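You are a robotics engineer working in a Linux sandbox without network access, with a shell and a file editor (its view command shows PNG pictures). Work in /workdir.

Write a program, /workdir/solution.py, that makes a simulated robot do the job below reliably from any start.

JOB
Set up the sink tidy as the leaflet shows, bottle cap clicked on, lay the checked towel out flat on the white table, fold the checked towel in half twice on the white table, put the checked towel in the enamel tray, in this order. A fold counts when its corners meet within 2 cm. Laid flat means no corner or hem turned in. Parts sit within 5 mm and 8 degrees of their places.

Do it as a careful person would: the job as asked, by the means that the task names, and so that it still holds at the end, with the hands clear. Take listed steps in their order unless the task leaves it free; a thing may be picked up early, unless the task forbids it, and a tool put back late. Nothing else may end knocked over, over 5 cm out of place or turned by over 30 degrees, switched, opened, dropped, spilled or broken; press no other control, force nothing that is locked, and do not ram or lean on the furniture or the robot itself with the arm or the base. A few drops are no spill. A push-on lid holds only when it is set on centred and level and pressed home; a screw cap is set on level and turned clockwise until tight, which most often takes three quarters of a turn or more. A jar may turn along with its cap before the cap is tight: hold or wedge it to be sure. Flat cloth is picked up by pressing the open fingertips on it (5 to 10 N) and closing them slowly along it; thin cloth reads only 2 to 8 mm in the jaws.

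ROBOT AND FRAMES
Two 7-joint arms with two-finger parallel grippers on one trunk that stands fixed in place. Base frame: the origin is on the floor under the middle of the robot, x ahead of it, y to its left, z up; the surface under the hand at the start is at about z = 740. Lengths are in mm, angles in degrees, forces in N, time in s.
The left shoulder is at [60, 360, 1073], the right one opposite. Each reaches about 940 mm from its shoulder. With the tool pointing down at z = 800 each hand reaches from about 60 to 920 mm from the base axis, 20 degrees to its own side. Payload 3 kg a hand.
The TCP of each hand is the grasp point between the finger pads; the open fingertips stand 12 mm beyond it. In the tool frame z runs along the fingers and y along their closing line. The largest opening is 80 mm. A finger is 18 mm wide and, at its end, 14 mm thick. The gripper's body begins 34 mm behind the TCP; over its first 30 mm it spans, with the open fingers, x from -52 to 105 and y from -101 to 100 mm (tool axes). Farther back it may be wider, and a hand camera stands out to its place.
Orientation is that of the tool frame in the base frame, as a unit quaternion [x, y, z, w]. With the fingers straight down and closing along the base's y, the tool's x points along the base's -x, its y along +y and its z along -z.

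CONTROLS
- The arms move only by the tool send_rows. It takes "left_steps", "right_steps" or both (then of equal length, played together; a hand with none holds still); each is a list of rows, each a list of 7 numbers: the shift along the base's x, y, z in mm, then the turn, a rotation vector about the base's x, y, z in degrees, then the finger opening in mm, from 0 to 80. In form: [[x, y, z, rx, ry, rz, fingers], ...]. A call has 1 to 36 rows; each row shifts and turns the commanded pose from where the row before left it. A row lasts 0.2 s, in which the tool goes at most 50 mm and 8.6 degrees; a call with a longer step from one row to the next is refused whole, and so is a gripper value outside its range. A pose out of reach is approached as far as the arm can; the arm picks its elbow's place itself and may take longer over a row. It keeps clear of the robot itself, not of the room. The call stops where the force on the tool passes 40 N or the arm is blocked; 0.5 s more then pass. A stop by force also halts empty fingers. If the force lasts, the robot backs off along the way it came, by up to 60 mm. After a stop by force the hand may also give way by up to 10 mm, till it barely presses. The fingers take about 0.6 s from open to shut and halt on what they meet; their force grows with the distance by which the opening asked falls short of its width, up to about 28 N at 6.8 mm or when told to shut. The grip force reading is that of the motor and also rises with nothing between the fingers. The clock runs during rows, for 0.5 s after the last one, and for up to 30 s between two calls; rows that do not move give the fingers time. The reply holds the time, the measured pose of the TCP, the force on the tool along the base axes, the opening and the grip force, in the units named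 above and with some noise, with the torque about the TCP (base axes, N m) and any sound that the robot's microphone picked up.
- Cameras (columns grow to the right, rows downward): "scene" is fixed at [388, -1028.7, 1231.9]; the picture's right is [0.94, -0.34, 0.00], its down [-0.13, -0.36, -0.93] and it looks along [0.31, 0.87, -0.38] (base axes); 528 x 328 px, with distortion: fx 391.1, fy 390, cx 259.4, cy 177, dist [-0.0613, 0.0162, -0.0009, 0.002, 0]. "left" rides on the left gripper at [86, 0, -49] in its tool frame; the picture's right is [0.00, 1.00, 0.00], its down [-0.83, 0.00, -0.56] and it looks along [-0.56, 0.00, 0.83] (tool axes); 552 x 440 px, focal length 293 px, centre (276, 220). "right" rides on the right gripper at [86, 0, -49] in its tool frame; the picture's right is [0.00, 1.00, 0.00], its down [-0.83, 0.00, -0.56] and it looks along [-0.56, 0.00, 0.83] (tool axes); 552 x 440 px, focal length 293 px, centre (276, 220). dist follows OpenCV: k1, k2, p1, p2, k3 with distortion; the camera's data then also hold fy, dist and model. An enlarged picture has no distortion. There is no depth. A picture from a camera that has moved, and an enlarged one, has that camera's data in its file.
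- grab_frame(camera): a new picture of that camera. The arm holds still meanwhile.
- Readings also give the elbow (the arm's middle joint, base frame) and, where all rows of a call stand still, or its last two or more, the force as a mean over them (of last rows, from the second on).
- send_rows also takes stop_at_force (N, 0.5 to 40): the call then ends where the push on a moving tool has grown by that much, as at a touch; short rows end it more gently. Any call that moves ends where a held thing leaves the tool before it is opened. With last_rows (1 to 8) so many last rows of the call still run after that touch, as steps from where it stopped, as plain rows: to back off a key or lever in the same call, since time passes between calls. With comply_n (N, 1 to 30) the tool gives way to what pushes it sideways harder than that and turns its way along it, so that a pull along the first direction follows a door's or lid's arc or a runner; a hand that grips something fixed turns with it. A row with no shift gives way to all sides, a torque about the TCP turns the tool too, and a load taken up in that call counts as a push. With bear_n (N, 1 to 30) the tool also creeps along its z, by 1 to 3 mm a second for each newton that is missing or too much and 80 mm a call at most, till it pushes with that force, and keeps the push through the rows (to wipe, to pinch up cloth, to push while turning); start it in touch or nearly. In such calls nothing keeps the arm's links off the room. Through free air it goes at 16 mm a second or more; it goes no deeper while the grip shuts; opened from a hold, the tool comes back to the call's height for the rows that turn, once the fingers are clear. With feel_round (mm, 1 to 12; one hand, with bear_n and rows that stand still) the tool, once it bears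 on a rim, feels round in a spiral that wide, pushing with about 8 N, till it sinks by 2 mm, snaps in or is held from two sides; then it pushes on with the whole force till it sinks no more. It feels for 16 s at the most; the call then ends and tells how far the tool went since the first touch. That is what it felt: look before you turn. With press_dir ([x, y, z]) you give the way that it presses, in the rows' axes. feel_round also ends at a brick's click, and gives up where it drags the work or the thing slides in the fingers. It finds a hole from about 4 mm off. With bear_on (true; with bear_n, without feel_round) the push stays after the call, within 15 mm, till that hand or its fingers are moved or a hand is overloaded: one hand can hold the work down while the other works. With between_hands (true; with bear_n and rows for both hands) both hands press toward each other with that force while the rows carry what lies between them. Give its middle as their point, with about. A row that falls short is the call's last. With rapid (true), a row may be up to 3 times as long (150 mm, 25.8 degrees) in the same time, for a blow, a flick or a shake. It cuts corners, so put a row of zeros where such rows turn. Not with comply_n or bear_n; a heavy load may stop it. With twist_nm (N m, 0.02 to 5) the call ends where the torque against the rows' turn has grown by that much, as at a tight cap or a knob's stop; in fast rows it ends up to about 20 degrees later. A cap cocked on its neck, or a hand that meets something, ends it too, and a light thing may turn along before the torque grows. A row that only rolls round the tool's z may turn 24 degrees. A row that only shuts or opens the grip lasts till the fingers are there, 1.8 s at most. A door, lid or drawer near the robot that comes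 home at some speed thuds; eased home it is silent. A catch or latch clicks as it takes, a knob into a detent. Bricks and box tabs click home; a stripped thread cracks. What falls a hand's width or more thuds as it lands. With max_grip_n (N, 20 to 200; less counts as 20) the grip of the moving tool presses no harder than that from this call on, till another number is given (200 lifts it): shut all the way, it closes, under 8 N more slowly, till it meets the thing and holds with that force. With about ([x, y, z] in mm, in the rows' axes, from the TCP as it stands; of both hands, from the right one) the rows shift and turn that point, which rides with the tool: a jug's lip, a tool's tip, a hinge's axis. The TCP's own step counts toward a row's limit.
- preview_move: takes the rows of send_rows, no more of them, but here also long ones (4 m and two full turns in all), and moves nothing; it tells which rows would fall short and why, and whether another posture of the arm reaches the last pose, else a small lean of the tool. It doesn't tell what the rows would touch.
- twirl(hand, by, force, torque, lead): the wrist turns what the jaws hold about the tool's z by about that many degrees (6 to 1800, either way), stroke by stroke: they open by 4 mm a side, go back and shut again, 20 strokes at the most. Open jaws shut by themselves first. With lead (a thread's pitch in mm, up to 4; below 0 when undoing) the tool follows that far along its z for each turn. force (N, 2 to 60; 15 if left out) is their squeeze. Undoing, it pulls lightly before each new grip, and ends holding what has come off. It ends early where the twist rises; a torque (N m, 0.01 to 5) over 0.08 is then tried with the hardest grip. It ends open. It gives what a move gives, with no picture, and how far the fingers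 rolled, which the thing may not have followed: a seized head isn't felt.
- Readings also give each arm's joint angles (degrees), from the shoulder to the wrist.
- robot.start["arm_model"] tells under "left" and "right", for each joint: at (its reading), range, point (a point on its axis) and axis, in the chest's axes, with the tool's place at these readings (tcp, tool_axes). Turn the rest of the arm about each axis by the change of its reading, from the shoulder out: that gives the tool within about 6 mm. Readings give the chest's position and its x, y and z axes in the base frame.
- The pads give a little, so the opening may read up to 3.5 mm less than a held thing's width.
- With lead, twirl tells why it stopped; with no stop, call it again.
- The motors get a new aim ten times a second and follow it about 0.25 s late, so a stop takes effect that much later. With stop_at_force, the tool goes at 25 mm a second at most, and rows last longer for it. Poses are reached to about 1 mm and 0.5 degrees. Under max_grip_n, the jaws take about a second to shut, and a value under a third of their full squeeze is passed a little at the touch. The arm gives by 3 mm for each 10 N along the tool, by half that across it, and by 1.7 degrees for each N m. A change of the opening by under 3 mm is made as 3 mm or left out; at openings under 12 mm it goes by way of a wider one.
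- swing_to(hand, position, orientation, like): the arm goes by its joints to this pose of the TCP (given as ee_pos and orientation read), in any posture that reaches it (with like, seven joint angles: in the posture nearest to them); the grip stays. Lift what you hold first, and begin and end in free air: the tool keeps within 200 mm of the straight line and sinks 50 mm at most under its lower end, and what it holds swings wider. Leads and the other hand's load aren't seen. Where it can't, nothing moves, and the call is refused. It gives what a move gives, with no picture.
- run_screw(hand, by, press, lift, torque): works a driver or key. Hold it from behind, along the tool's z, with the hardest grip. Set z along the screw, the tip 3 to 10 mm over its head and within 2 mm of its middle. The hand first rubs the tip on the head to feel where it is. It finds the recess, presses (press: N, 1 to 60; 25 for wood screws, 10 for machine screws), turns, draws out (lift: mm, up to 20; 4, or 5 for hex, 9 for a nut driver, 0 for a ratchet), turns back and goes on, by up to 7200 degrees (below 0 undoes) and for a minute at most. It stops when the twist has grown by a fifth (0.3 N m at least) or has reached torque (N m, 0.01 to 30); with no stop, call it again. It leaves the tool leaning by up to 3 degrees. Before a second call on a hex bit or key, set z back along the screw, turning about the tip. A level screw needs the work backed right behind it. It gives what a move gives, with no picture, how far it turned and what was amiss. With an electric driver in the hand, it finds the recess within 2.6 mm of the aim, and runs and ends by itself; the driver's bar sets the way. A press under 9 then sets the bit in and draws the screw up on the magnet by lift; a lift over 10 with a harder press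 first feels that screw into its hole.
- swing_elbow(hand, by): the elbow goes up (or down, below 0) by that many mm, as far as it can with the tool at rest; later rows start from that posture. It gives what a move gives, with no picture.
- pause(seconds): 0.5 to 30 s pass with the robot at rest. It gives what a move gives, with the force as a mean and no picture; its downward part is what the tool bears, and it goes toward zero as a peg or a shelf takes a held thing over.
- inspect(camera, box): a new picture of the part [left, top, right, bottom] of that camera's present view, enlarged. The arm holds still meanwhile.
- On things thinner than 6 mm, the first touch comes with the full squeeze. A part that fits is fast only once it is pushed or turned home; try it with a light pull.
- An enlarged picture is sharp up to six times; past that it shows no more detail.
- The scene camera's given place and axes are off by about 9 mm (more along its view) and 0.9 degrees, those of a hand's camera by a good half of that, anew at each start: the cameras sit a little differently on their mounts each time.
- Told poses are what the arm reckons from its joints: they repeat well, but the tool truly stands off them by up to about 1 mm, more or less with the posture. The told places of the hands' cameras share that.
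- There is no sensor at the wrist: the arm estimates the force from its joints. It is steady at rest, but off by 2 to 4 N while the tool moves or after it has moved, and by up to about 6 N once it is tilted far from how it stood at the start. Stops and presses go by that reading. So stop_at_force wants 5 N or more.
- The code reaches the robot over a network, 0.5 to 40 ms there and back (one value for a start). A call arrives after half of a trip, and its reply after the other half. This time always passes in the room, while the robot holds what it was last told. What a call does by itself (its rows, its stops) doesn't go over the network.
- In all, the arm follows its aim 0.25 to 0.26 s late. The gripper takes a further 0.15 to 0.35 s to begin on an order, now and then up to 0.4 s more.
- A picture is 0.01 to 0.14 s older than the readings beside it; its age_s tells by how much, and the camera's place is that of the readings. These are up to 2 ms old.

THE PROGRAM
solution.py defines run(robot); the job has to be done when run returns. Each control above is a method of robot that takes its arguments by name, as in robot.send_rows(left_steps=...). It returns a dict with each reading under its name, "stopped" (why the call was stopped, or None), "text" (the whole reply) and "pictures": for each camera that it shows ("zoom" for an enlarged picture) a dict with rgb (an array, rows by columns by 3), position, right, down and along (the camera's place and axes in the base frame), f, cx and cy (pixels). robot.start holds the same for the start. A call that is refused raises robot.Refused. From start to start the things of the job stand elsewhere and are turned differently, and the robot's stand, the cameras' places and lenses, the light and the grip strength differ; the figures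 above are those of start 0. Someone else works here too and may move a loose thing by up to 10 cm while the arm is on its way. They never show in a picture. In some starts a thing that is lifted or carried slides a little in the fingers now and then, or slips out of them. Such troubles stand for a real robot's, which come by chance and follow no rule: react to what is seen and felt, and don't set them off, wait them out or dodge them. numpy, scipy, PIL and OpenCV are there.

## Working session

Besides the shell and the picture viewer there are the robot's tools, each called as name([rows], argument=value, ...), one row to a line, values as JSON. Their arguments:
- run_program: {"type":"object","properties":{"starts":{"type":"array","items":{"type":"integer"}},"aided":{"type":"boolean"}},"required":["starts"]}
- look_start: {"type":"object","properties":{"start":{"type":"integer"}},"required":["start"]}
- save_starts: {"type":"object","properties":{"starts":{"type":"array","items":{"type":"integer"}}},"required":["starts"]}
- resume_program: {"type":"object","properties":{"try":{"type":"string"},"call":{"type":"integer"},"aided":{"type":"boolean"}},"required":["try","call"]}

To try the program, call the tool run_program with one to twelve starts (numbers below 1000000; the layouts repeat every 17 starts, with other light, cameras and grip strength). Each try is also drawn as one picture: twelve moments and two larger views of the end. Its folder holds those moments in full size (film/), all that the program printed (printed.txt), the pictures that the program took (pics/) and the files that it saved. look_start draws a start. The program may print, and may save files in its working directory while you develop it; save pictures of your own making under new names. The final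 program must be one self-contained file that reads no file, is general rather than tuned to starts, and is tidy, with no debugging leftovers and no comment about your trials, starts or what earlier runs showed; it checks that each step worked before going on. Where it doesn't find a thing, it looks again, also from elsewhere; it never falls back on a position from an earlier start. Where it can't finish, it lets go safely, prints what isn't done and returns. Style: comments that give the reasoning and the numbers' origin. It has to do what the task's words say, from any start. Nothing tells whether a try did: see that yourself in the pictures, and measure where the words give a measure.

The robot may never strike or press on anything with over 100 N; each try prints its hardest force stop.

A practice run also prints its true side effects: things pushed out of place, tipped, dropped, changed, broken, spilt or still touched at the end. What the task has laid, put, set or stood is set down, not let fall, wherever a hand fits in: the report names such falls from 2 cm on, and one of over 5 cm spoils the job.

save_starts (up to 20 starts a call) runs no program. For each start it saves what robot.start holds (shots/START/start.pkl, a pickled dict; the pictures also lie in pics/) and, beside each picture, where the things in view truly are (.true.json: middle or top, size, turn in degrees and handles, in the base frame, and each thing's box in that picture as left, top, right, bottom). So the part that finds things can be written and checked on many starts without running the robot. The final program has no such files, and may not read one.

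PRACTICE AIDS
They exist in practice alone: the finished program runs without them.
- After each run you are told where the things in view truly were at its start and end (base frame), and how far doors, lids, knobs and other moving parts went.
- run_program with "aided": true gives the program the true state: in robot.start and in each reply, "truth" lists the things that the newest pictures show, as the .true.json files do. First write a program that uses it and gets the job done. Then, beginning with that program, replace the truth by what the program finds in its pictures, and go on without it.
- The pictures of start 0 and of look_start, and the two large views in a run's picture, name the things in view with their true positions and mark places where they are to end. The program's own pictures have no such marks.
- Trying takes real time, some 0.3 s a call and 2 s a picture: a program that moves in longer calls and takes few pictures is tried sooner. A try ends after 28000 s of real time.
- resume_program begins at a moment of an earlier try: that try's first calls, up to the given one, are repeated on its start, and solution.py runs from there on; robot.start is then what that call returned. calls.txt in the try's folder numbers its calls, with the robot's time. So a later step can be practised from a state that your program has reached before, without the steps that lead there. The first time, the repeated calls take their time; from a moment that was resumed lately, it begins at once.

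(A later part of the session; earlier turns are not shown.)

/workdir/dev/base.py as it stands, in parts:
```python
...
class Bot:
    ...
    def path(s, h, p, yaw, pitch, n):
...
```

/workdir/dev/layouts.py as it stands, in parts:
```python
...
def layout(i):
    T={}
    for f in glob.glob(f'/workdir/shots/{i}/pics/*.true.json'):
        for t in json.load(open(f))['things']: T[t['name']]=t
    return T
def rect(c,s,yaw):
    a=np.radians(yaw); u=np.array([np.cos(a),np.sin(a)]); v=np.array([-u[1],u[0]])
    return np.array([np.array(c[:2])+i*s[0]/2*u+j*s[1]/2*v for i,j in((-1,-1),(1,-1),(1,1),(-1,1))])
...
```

```bash
cd /workdir && python3 dev/layouts.py && cat shots/0/pics/*scene.true.json | head -120
```

```text
0 310.0 [('y', 21, 590, 40, 65), ('x', 47, 640, 140, 10)] [([865.0, -258.0, 873.0], -86.0)] 3
1 410.0 [('y', 59, 680, 50, 100), ('x', 26, 690, 0, 0)] [] 2
2 410.0 [('y', -9, 770, 140, 100), ('x', 20, 680, 70, 0)] [] 2
3 410.0 [('y', -7, 790, 0, 90), ('x', 20, 680, 60, 0)] [] 2
4 410.0 [('y', 5, 770, -60, 85), ('x', 26, 690, 0, 0)] [] 2
5 310.0 [('y', 57, 540, 0, 90), ('x', 24, 650, 120, 5)] [([869.0, -265.0, 873.0], -87.0)] 3
6 260.0 [('y', 32, 500, 30, 100), ('x', 25, 640, 190, 20)] [([842.0, -181.0, 873.0], -84.0)] 3
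7 360.0 [('y', 31, 690, -50, 105), ('x', 49, 660, -30, 0)] [] 2
8 410.0 [('y', 28, 720, -60, 80), ('x', 26, 690, 0, 0)] [] 2
9 310.0 [('y', -59, 460, 60, 80), ('x', 0, 570, 50, 0)] [([891.0, -318.0, 873.0], -80.0)] 3
10 460.0 [('y', -11, 750, 30, 105), ('x', 0, 710, -20, 0)] [] 2
11 360.0 [('y', 36, 570, -10, 90), ('x', 40, 670, 70, 5)] [([900.0, -331.0, 873.0], -83.0)] 3
12 360.0 [('y', 83, 690, -70, 85), ('x', 50, 660, -20, 0)] [] 2
13 260.0 [('y', 21, 510, -40, 85), ('x', 17, 590, 90, 20)] [([820.0, -266.0, 873.0], -98.0)] 3
14 360.0 [('y', 51, 650, -40, 95), ('x', 50, 660, -20, 0)] [] 2
15 360.0 [('y', 86, 690, -10, 90), ('x', 50, 660, -20, 0)] [] 2
16 310.0 [('y', -3, 520, 20, 80), ('x', 0, 560, -60, 0)] [([910.0, -220.0, 873.0], -90.0)] 3
{"time_s": 0.0, "things": [{"name": "sink tidy", "centre": [501.0, -283.0, 756.0], "size": [156.0, 110.0, 32.0], "yaw": 154.0, "tilt": 0, "foot_top_z": [740.0, 772.0], "box": [147, 234, 229, 276]}, {"name": "dish sponge", "centre": [700.0, -323.0, 769.0], "size": [84.0, 23.0, 58.0], "yaw": -46.0, "tilt": 0, "foot_top_z": [740.0, 798.0], "box": [261, 225, 299, 259]}, {"name": "brush cup", "centre": [405.0, -141.0, 773.0], "size": [54.0, 54.0, 66.0], "yaw": -103.0, "tilt": 0, "foot_top_z": [740.0, 806.0], "box": [127, 208, 152, 243]}, {"name": "pot brush", "centre": [437.0, -440.0, 790.0], "size": [42.0, 42.0, 101.0], "yaw": 97.0, "tilt": 0, "foot_top_z": [740.0, 841.0], "box": [160, 262, 184, 318]}, {"name": "soap bottle", "centre": [525.0, -425.0, 797.0], "size": [54.0, 54.0, 114.0], "yaw": -146.0, "tilt": 0, "foot_top_z": [740.0, 854.0], "box": [202, 243, 232, 305]}, {"name": "bottle cap", "centre": [484.0, -151.0, 753.0], "size": [30.0, 30.0, 27.0], "yaw": 22.0, "tilt": 0, "foot_top_z": [740.0, 767.0], "box": [167, 224, 180, 235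]}, {"name": "checked towel", "centre": [543.0, 118.0, 753.0], "corners": [[356.0, 204.0, 755.0], [408.0, -19.0, 741.0], [729.0, 38.0, 741.0], [683.0, 244.0, 741.0]], "top_z": 781.0, "own_corners": [[408.0, -19.0, 741.0], [729.0, 38.0, 741.0], [683.0, 244.0, 741.0], [356.0, 197.0, 741.0]], "lies_open": 0.39, "box": [116, 166, 243, 213]}, {"name": "white table", "top": [675.0, 70.0, 740.0], "size": [1190.0, 730.0], "yaw": 90.0}, {"name": "towel tray", "top": [580.0, 492.0, 744.0], "size": [229.0, 314.0], "yaw": -73.0}, {"name": "sink tidy leaflet", "centre": [865.0, -258.0, 873.0], "size": [420.0, 193.0, 265.0], "yaw": -86.0, "tilt": 0, "foot_top_z": [740.0, 1005.0], "box": [261, 110, 422, 283]}, {"name": "enamel tray", "centre": [580.0, 492.0, 754.0], "size": [235.0, 320.0, 28.0], "yaw": -73.0, "tilt": 0, "foot_top_z": [740.0, 768.0], "box": [124, 136, 220, 170]}]}
```

View /workdir/tmp/a.png

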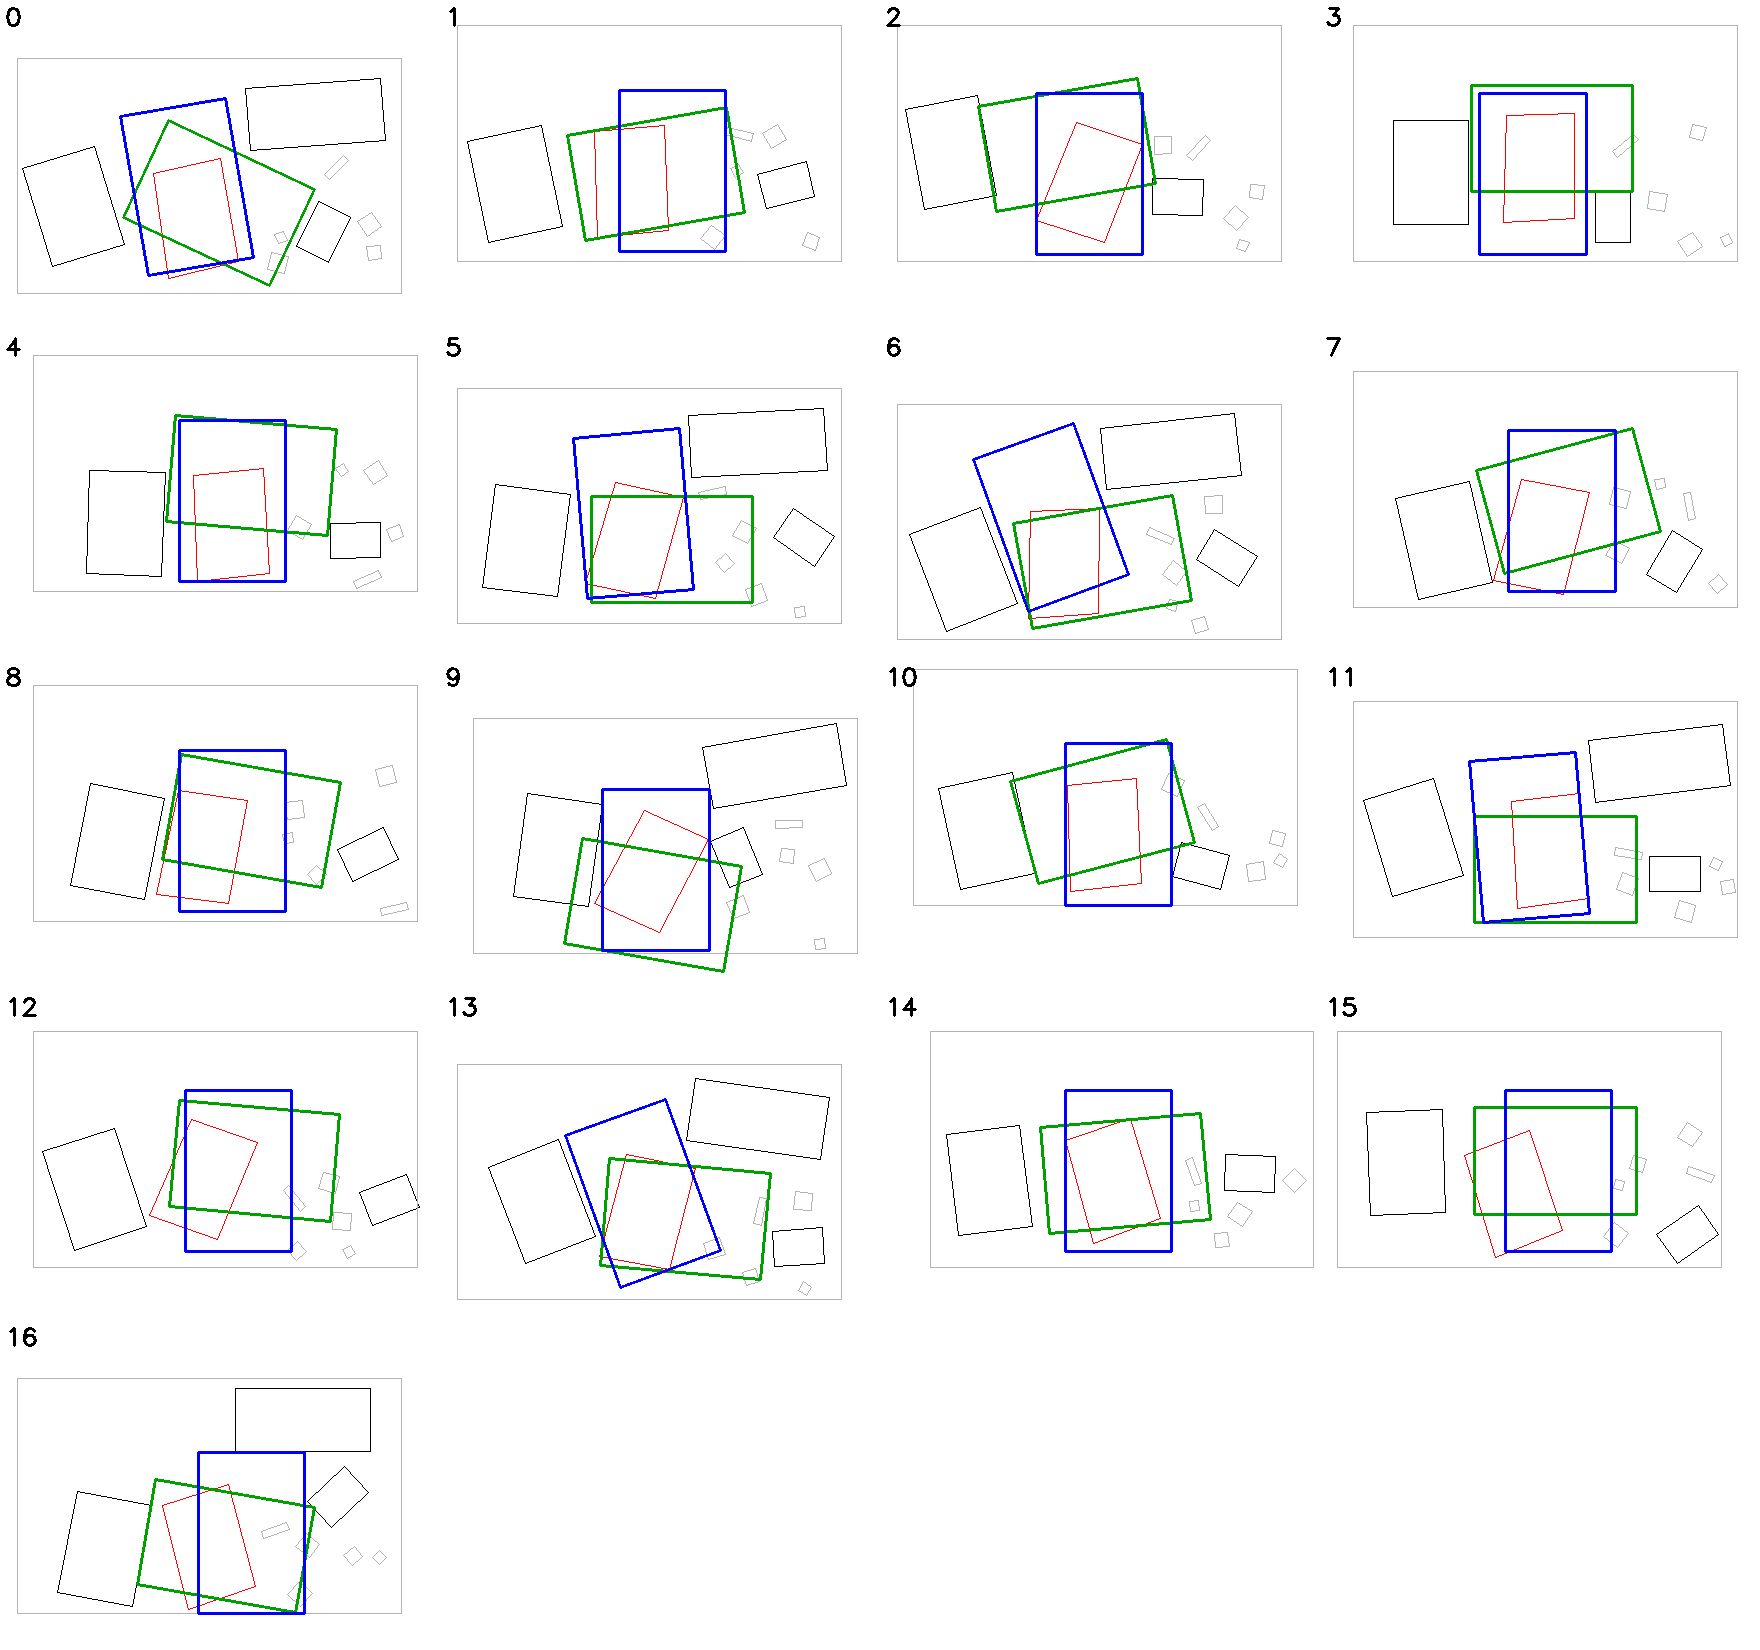

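View /workdir/start0/pics/000_scene.png

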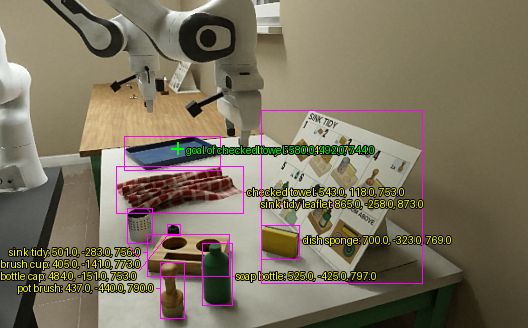

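```bash
cd /workdir && python3 - <<'E'
import cv2,numpy as np,sys
sys.path.insert(0,'dev')
from layouts import *
ims=[cv2.resize(cv2.imread(f'shots/{i}/pics/000_scene.png'),(440,273),interpolation=cv2.INTER_AREA) for i in range(16)]
cv2.imwrite('tmp/a.png',np.vstack([np.hstack(ims[r*4:r*4+4]) for r in range(4)]))
for i in range(17):
    T=layout(i); t=T['white table']; tr=T.get('enamel tray') or T['towel tray']
    P=rect(tr.get('centre',tr.get('top')),(235,320),tr['yaw'])
    s=T.get('sink tidy'); Q=rect(s['centre'],s['size'],s['yaw'])
    print(i,'front',t['top'][0]-365,'left',t['top'][1]+595,'tray y',P[:,1].min().round(),P[:,1].max().round(),'x',P[:,0].min().round(),P[:,0].max().round(),'tidy left',Q[:,1].max().round(),'x',s['centre'][0], 'gap',(P[:,1].min()-Q[:,1].max()).round(), 'ovh',(Q[:,1].max()+580+np.ptp(P[:,1])-t['top'][1]-595).round())
E
```

```text
0 front 310.0 left 665.0 tray y 333.0 651.0 x 393.0 767.0 tidy left -199.0 x 501.0 gap 532.0 ovh 34.0
1 front 410.0 left 665.0 tray y 340.0 636.0 x 469.0 831.0 tidy left -264.0 x 646.0 gap 604.0 ovh -53.0
2 front 410.0 left 665.0 tray y 354.0 646.0 x 568.0 926.0 tidy left -124.0 x 609.0 gap 478.0 ovh 83.0
3 front 410.0 left 615.0 tray y 258.0 494.0 x 525.0 845.0 tidy left -134.0 x 547.0 gap 392.0 ovh 66.0
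4 front 410.0 left 615.0 tray y 207.0 453.0 x 457.0 785.0 tidy left -303.0 x 568.0 gap 510.0 ovh -92.0
5 front 310.0 left 665.0 tray y 316.0 588.0 x 394.0 740.0 tidy left -313.0 x 578.0 gap 628.0 ovh -125.0
6 front 260.0 left 665.0 tray y 294.0 628.0 x 287.0 669.0 tidy left -260.0 x 513.0 gap 554.0 ovh -11.0
7 front 360.0 left 615.0 tray y 186.0 486.0 x 386.0 750.0 tidy left -292.0 x 502.0 gap 477.0 ovh -26.0
8 front 410.0 left 615.0 tray y 210.0 502.0 x 478.0 836.0 tidy left -327.0 x 617.0 gap 537.0 ovh -70.0
9 front 310.0 left 615.0 tray y 215.0 493.0 x 455.0 805.0 tidy left -119.0 x 607.0 gap 334.0 ovh 123.0
10 front 460.0 left 615.0 tray y 242.0 538.0 x 509.0 871.0 tidy left -185.0 x 581.0 gap 427.0 ovh 76.0
11 front 360.0 left 615.0 tray y 272.0 590.0 x 482.0 856.0 tidy left -302.0 x 556.0 gap 574.0 ovh -19.0
12 front 360.0 left 615.0 tray y 267.0 589.0 x 414.0 790.0 tidy left -395.0 x 569.0 gap 662.0 ovh -108.0
13 front 260.0 left 665.0 tray y 237.0 571.0 x 373.0 755.0 tidy left -309.0 x 422.0 gap 546.0 ovh -60.0
14 front 360.0 left 565.0 tray y 245.0 517.0 x 456.0 802.0 tidy left -347.0 x 651.0 gap 592.0 ovh -60.0
15 front 360.0 left 665.0 tray y 330.0 576.0 x 521.0 849.0 tidy left -325.0 x 461.0 gap 655.0 ovh -164.0
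16 front 310.0 left 665.0 tray y 249.0 541.0 x 331.0 689.0 tidy left -233.0 x 671.0 gap 483.0 ovh -27.0
```

View /workdir/tmp/a.png

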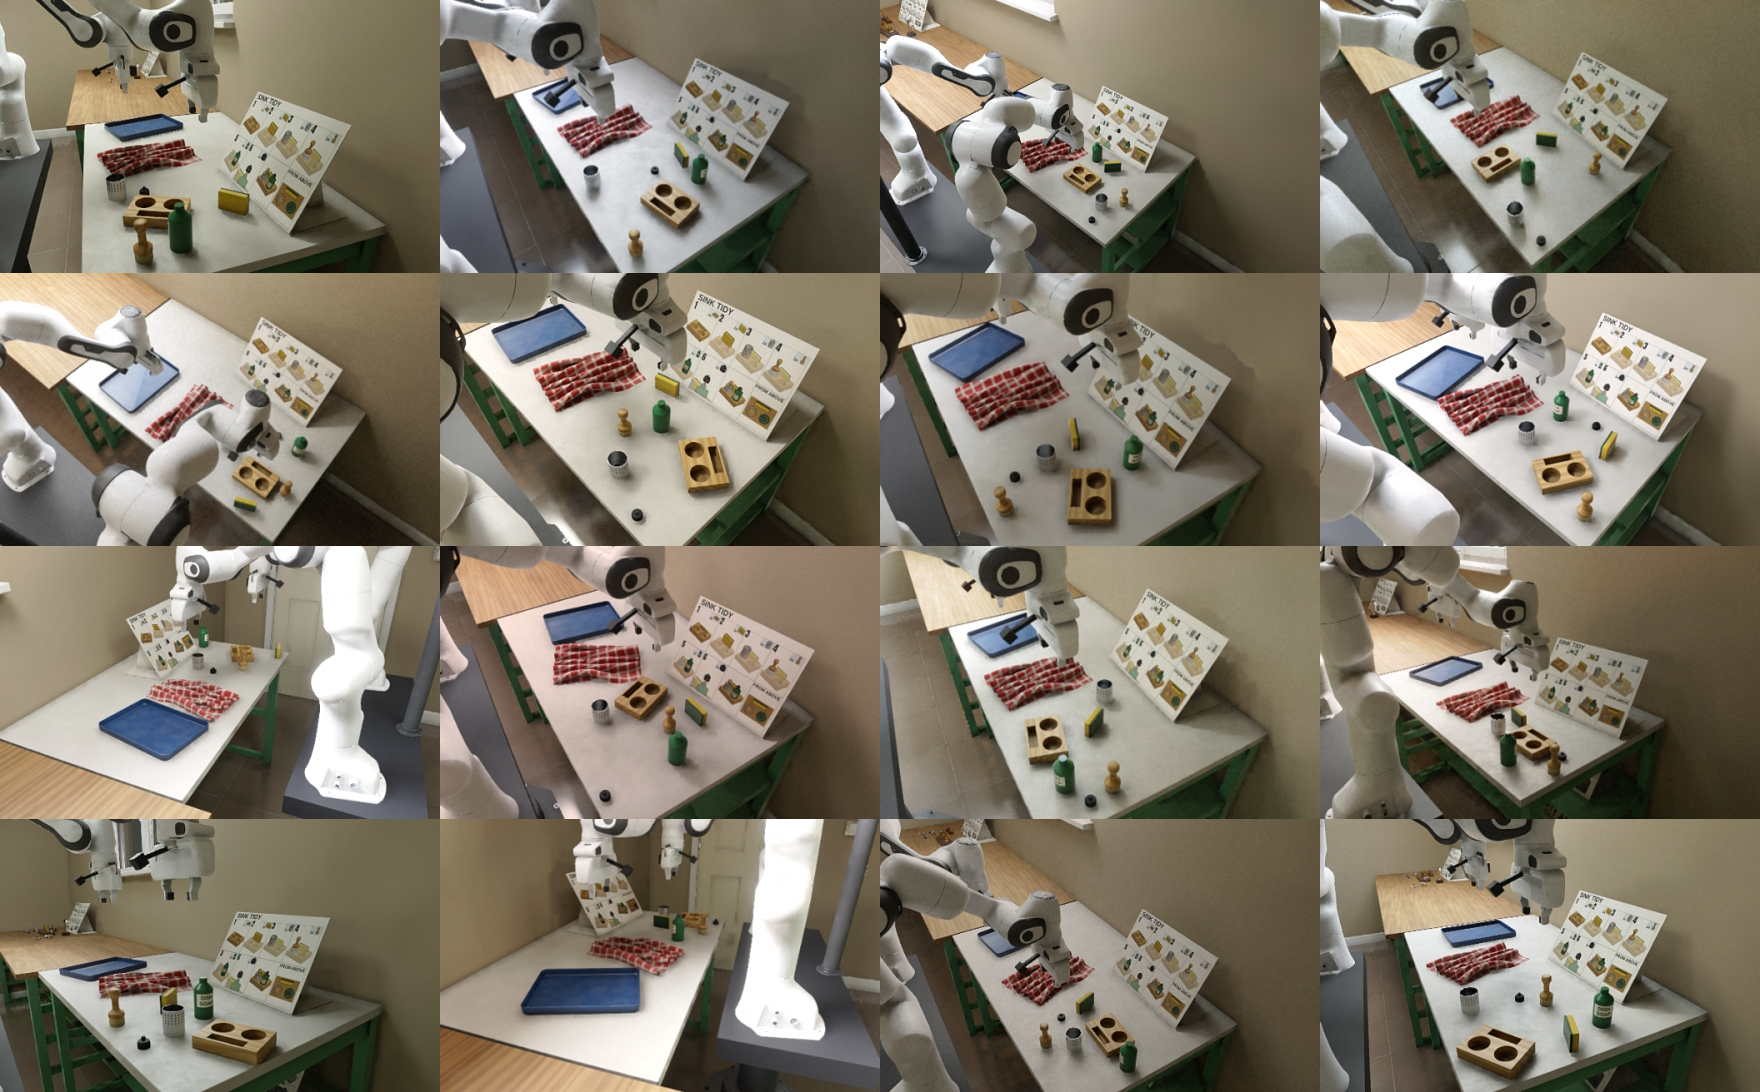

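```bash
cd /workdir && ls runs/010_start6/pics runs/012_start6/pics runs/005_start3/*.pkl && python3 - <<'E'
import cv2,glob,numpy as np
fs=sorted(glob.glob('runs/010_start6/pics/*left.png'))
print(fs)
ims=[cv2.resize(cv2.imread(f),None,fx=1.6,fy=1.6,interpolation=cv2.INTER_CUBIC) for f in fs[:4]]
while len(ims)<4: ims.append(ims[0]*0)
cv2.imwrite('tmp/a.png',np.vstack([np.hstack(ims[:2]),np.hstack(ims[2:4])]))
E
```

```text
runs/005_start3/brush cup_a.pkl
runs/005_start3/brush cup_b.pkl
runs/005_start3/brush cup_c.pkl
runs/005_start3/brush cup_d.pkl
runs/005_start3/dish sponge_a.pkl
runs/005_start3/dish sponge_b.pkl
runs/005_start3/dish sponge_c.pkl
runs/005_start3/dish sponge_d.pkl
runs/005_start3/o1.pkl
runs/005_start3/o2.pkl
runs/005_start3/o3.pkl
runs/005_start3/pot brush_a.pkl
runs/005_start3/pot brush_b.pkl
runs/005_start3/pot brush_c.pkl
runs/005_start3/pot brush_d.pkl
runs/005_start3/soap bottle_a.pkl
runs/005_start3/soap bottle_b.pkl
runs/005_start3/soap bottle_c.pkl
runs/005_start3/soap bottle_d.pkl
runs/005_start3/tray.pkl
runs/005_start3/tray2.pkl
runs/005_start3/web.pkl
runs/005_start3/web2.pkl

runs/010_start6/pics:
000_left.json
000_left.png
000_right.json
000_right.png
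000_scene.json
000_scene.png
015_left.json
015_left.png
022_right.json
022_right.png
026_scene.json
026_scene.png
027_left.json
027_left.png
031_scene.json
031_scene.png
033_left.json
033_left.png
040_left.json
040_left.png
054_scene.json
054_scene.png
056_scene.json
056_scene.png
058_scene.json
058_scene.png
062_scene.json
062_scene.png
064_left.json
064_left.png
070_left.json
070_left.png

runs/012_start6/pics:
042_left.json
042_left.png
056_right.json
056_right.png
074_right.json
074_right.png
092_right.json
092_right.png
108_right.json
108_right.png
126_right.json
126_right.png
142_right.json
142_right.png
149_left.json
149_left.png
['runs/010_start6/pics/000_left.png', 'runs/010_start6/pics/015_left.png', 'runs/010_start6/pics/027_left.png', 'runs/010_start6/pics/033_left.png', 'runs/010_start6/pics/040_left.png', 'runs/010_start6/pics/064_left.png', 'runs/010_start6/pics/070_left.png']
```

View /workdir/tmp/a.png

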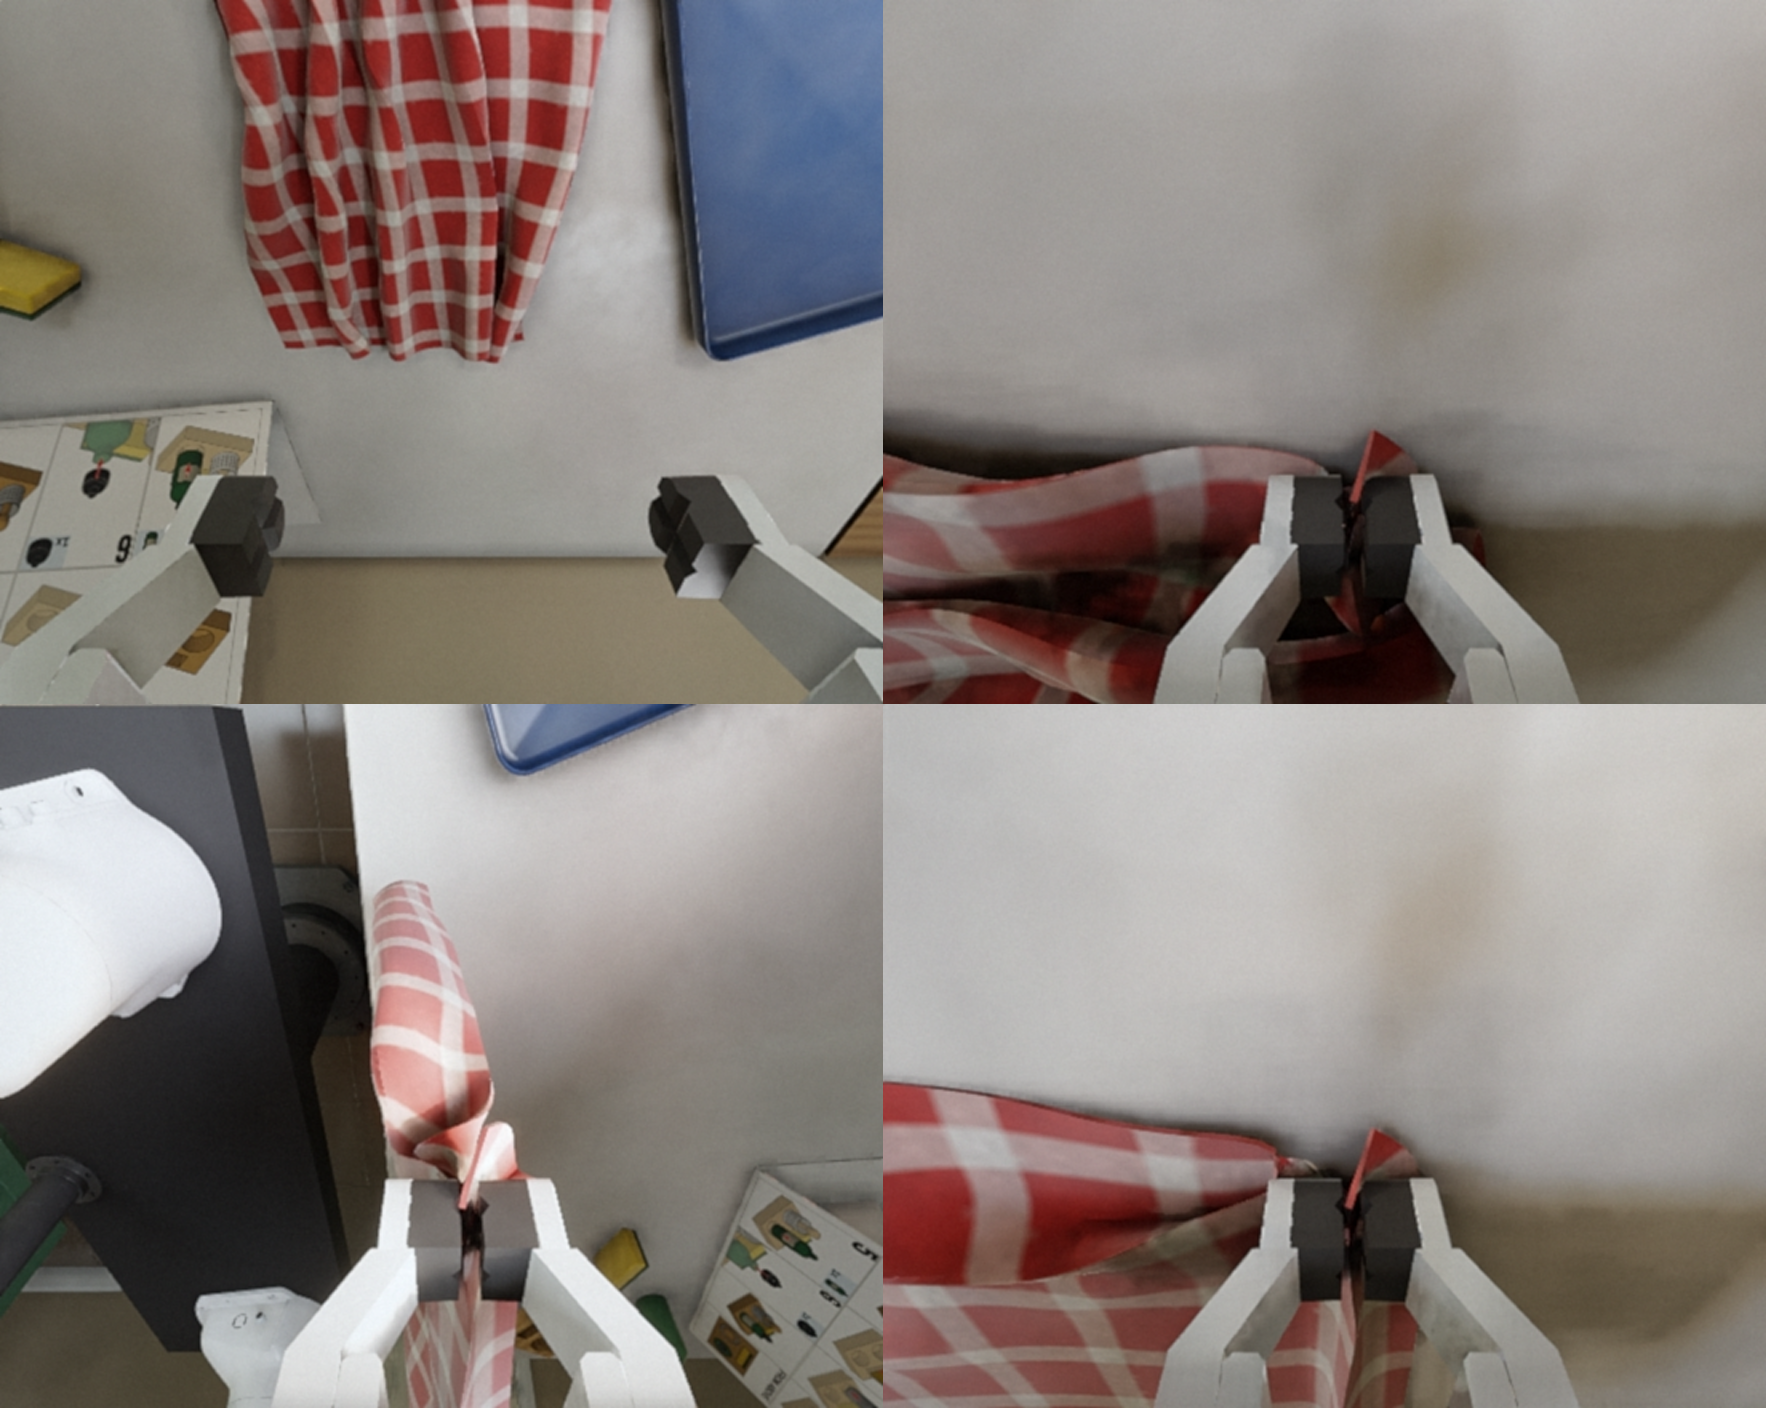

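```bash
cd /workdir && python3 - <<'E'
import cv2,glob,numpy as np
fs=['runs/010_start6/pics/040_left.png','runs/010_start6/pics/070_left.png']
ims=[cv2.resize(cv2.imread(f),None,fx=1.5,fy=1.5,interpolation=cv2.INTER_CUBIC) for f in fs]
cv2.imwrite('tmp/a.png',np.hstack(ims))
E
cat runs/012_start6/printed.txt | cut -c1-200 | head -24; cat runs/010_start6/pics/040_left.json
```

```text
--- 340 -58 36 1.5 10
tilt [-0.   -0.16 -0.16]
z=758.3 F=[1.1, -1.3, 2.0] T=[0.13, 0.23, 0.07] w=36.3 t=63.0 
z=757.0 F=[0.3, -1.2, 2.3] T=[0.12, 0.15, 0.12] w=36.3 t=63.8 
z=755.7 F=[0.1, -1.2, 1.8] T=[0.09, 0.12, 0.13] w=36.3 t=64.5 
z=754.3 F=[-0.2, -1.4, 2.8] T=[0.06, 0.1, 0.18] w=36.3 t=65.2 
z=753.8 F=[0.2, -1.6, 6.2] T=[0.08, 0.24, 0.18] w=36.3 t=66.0 
[68.7] closing: right p=[341.2, -57.6, 753.9] F=[0.4, -1.5, 5.9] w=16.3 g=1.1 
[72.0] closing: right p=[341.0, -57.8, 753.9] F=[-0.1, -1.4, 6.0] w=1.5 g=42.0 
up z=767.5 F=[1.2, 0.4, -1.8] T=[-0.04, 0.19, 0.03] w=1.5 t=72.8 
--- 440 -52 36 3 10
tilt [ 0.24 -0.24  0.  ]
z=758.2 F=[0.7, 1.5, 1.6] T=[-0.04, 0.09, 0.09] w=35.5 t=78.0 
z=756.6 F=[0.2, 1.0, 1.4] T=[0.0, 0.02, 0.08] w=35.5 t=78.7 
z=754.7 F=[0.5, 2.3, 1.1] T=[-0.09, 0.02, 0.1] w=35.5 t=79.4 
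z=754.3 F=[-0.4, 2.2, 2.0] T=[-0.08, -0.05, 0.09] w=35.5 t=80.1 
z=753.8 F=[-1.0, 1.6, 5.8] T=[-0.16, -0.02, 0.1] w=35.5 t=80.9 
z=753.7 F=[-1.9, 0.8, 8.9] T=[-0.18, 0.04, 0.11] w=35.5 t=81.6 
[85.0] closing: right p=[440.8, -51.1, 753.9] F=[-0.6, 0.0, 7.2] w=16.5 g=1.4 
[89.1] closing: right p=[441.1, -51.5, 753.8] F=[0.1, 0.4, 8.2] w=2.3 g=42.5 
up z=765.2 F=[1.4, 0.9, -3.0] T=[-0.07, 0.15, 0.09] w=2.3 t=89.8 
--- 540 -52 36 3 3
tilt [-0.41 -0.24  0.16]
z=758.2 F=[1.2, -0.5, 1.6] T=[-0.12, 0.03, 0.08] w=36.3 t=99.6 
{"position": [506.4, 170.2, 1167.7], "right": [0.0024, 1.0, 0.0023], "down": [1.0, -0.0024, 0.0063], "along": [0.0062, 0.0023, -1.0], "f": 292.6, "cx": 276.0, "cy": 220.0, "age_s": 0.052}
```

View /workdir/tmp/a.png

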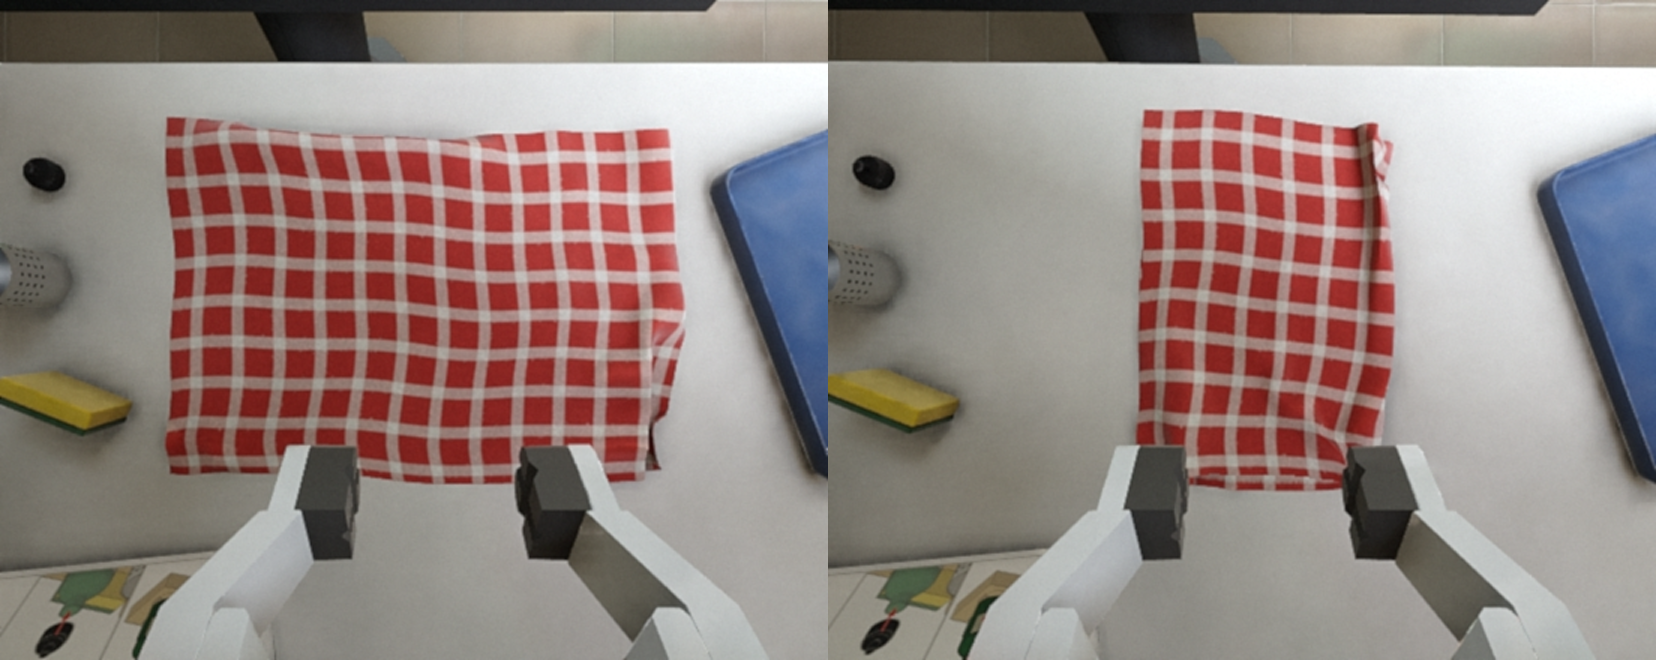

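```bash
cd /workdir && python3 - <<'E'
import pickle
s=pickle.load(open('shots/0/start.pkl','rb'))
print(s.keys())
for h in ('left','right'):
    m=s['arm_model'][h]
    print(m if not isinstance(m,dict) else {k:(v if k!='joints' else '') for k,v in m.items()})
    for j in m.get('joints',[]): print(j)
E
cat runs/007_start3/printed.txt | cut -c1-200 | head -40; cat dev/e4.py | head -50
```

```text
dict_keys(['stopped', 'text', 'time_s', 'left_ee_pos', 'left_orientation', 'left_wrist_force', 'left_torque', 'left_grip_width', 'left_grasp_force', 'left_joint angles', 'left_elbow', 'right_ee_pos', 'right_orientation', 'right_wrist_force', 'right_torque', 'right_grip_width', 'right_grasp_force', 'right_joint angles', 'right_elbow', 'chest position', 'chest axes', 'pictures', 'arm_model'])
{'at': [9.64, -12.3, 6.59, 144.78, 1.91, 47.49, 14.82], 'range': [[-164.0, 164.0], [-99.0, 99.0], [-164.0, 164.0], [6.0, 174.0], [-164.0, 164.0], [-33.0, 179.0], [-209.0, 119.0]], 'point': [[60.0, 360.0, 0.0], [60.0, 360.0, 0.0], [-6.4, 371.3, 308.7], [71.0, 348.5, 326.2], [397.7, 259.4, 127.3], [397.7, 259.4, 127.3], [482.7, 236.9, 20.2]], 'axis': [[0.0, 0.0, -1.0], [0.1675, 0.9859, 0.0], [0.21, -0.0357, -0.977], [0.277, 0.9606, 0.0244], [-0.7123, 0.1882, 0.6762], [0.2554, 0.9668, -0.0001], [0.0006, -0.0001, 1.0]], 'slides': [False, False, False, False, False, False, False], 'tcp': [482.7, 236.9, -79.8], 'tool_axes': [[-1.0, -0.0005, 0.0006], [-0.0005, 1.0, 0.0001], [-0.0006, 0.0001, -1.0]]}
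{'at': [8.37, 10.39, 4.68, 115.86, -1.03, 53.82, 13.53], 'range': [[-164.0, 164.0], [-99.0, 99.0], [-164.0, 164.0], [6.0, 174.0], [-164.0, 164.0], [-33.0, 179.0], [-209.0, 119.0]], 'point': [[60.0, -360.0, 0.0], [60.0, -360.0, 0.0], [116.4, -351.7, 310.8], [195.4, -333.3, 296.0], [544.3, -250.5, 135.7], [544.3, -250.5, 135.7], [629.8, -229.8, 28.7]], 'axis': [[0.0, 0.0, 1.0], [-0.1455, 0.9894, 0.0], [0.1784, 0.0262, 0.9836], [-0.2245, 0.9744, 0.0147], [0.7843, 0.1896, -0.5907], [-0.2349, 0.972, 0.0002], [-0.0005, 0.0001, -1.0]], 'slides': [False, False, False, False, False, False, False], 'tcp': [629.7, -229.8, -71.3], 'tool_axes': [[-1.0, -0.001, 0.0005], [-0.001, 1.0, 0.0001], [-0.0005, 0.0001, -1.0]]}
{'stopped': None, 'text': 'left hand would fall short: row 4 (row 4: the arm would meet the other arm; short by 23.0 mm and 7.0 degrees; another posture of the arm reaches the last pose)\nright hand w
480 50 135 -90 | left hand would fall short: row 4 (row 4: the arm would meet the other arm; short by 23.0 mm and 7.0 degrees; another posture of the arm reaches the last pose) / right hand would fall
480 50 135 -60 | every row is in reach
480 50 135 -45 | every row is in reach
480 50 135 -30 | every row is in reach
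480 50 135 0 | every row is in reach
480 50 135 30 | every row is in reach
480 50 135 45 | every row is in reach
480 50 135 60 | left hand would fall short: row 4 (row 4: the arm would meet the other arm; short by 28.0 mm and 5.0 degrees; another posture of the arm reaches the last pose)
480 50 135 90 | left hand would fall short: row 4 (row 4: the arm would meet the other arm; short by 8.0 mm and 2.0 degrees; another posture of the arm reaches the last pose) / right hand would fall s
480 50 220 -90 | every row is in reach
480 50 220 -60 | every row is in reach
480 50 220 -45 | every row is in reach
480 50 220 -30 | every row is in reach
480 50 220 0 | every row is in reach
480 50 220 30 | every row is in reach
480 50 220 45 | every row is in reach
480 50 220 60 | every row is in reach
480 50 220 90 | left hand would fall short: row 4 (row 4: the arm would meet the other arm; short by 40.0 mm and 11.0 degrees; another posture of the arm reaches the last pose)
480 50 300 -90 | every row is in reach
480 50 300 -60 | every row is in reach
480 50 300 -45 | every row is in reach
480 50 300 -30 | every row is in reach
480 50 300 0 | every row is in reach
480 50 300 30 | every row is in reach
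480 50 300 45 | every row is in reach
480 50 300 60 | every row is in reach
480 50 300 90 | every row is in reach
660 0 135 -90 | left hand would fall short: row 4 (row 4: the arm would meet the other arm; short by 46.0 mm and 10.0 degrees; another posture of the arm reaches the last pose) / right hand would fall
660 0 135 -60 | left hand would fall short: row 4 (row 4: the arm would meet the other arm; short by 12.0 mm and 2.0 degrees; another posture of the arm reaches the last pose)
660 0 135 -45 | every row is in reach
660 0 135 -30 | every row is in reach
660 0 135 0 | every row is in reach
660 0 135 30 | left hand would fall short: row 4 (row 4: the arm would meet the other arm; short by 8.0 mm and 1.0 degrees; another posture of the arm reaches the last pose)
660 0 135 45 | left hand would fall short: row 4 (row 4: the arm would meet the other arm; short by 22.0 mm and 3.0 degrees; another posture of the arm reaches the last pose)
660 0 135 60 | right hand would fall short: row 4 (row 4: the arm would meet the other arm; short by 9.0 mm and 1.0 degrees; another posture of the arm reaches the last pose)
660 0 135 90 | left hand would fall short: row 4 (row 4: the arm would meet the other arm; short by 41.0 mm and 11.0 degrees; another posture of the arm reaches the last pose) / right hand would fall 
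660 0 220 -90 | every row is in reach
660 0 220 -60 | every row is in reach
660 0 220 -45 | every row is in reach
def run(robot):
    try: run2(robot)
    except SystemExit as e: print(e)
def run2(robot):
    b = Bot(robot)
    c = b.towel()
    ex = c[1] - c[0]; ex = ex[:2] / np.linalg.norm(ex[:2]); ey = np.array([-ex[1], ex[0]])
    a = np.degrees(np.arctan2(ex[1], ex[0]))
    pr = c[1][:2] - 15 * ex + 25 * ey
    pl = c[2][:2] - 15 * ex - 25 * ey
    b.both(([*pl, 900], a - 180, 25), ([700, -250, 950], a + 180, 25))
    b.pinch2('left', pl, a - 180, pitch=25, w=30); b.snap('left'); b.towel()
    b.go('left', b.pos('left') + [0, 0, 40], a - 180, 25, step=20)
    b.go('left', b.pos('left') + [-40, 110, 20], a - 180, 25, step=20); b.snap('left'); c = b.towel()
    pr = c[1][:2] - 15 * ex + 25 * ey
    b.pinch2('right', pr, a + 180, pitch=25, w=30); b.snap('right'); b.towel()
    b.go('right', b.pos('right') + [0, 0, 50], a + 180, 25, step=20)
    yc = 100
    def two(x, z, half, step, pitch=0):
        b.both(([x, yc + half, z], -180, pitch), ([x, yc - half, z], 180, pitch), step=step); b.towel()
    two(620, 1110, 170, 25); b.snap('scene')
    two(440, 1110, 215, 15); b.snap('scene'); b.snap('left'); b.say('hang')
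    two(440, 1065, 215, 15)
    two(730, 790, 215, 20); b.snap('scene')
    two(755, 760, 215, 10); b.snap('left')
    b.open2(30); b.towel()
    two(755, 850, 215, 20)
    c = b.top(600, yc)
    # first fold
    m0 = (c[0] + c[3])[:2] / 2; m1 = (c[1] + c[2])[:2] / 2
    u = (m1 - m0) / np.linalg.norm(m1 - m0); a = np.degrees(np.arctan2(u[1], u[0])); v = np.array([-u[1], u[0]])
    pn, pf = m0 + 18 * u, m1 - 18 * u
    b.both(([*pf, 900], a - 180, 0), ([*pn - [0, 50], 900], a, 0))
    b.pinch2('left', pf, a - 180, w=30); b.towel()
    b.pinch2('right', pn, a, w=30); b.towel()
    def two(s, z, step):
        b.both(([*pf + s * v, z], a - 180, 0), ([*pn + s * v, z], a, 0), step=step); b.towel()
    two(0, 960, 15); b.snap('scene'); b.say('up')
    two(0, 1020, 15); b.snap('scene')
    two(-120, 1020, 15); b.snap('scene')
    two(-120, 1000, 15)
    two(110, 775, 15); b.snap('scene')
    two(125, 760, 10); b.snap('left')
    b.open2(30); b.towel()
    two(125, 900, 20)
    c = b.top(600, yc)
```

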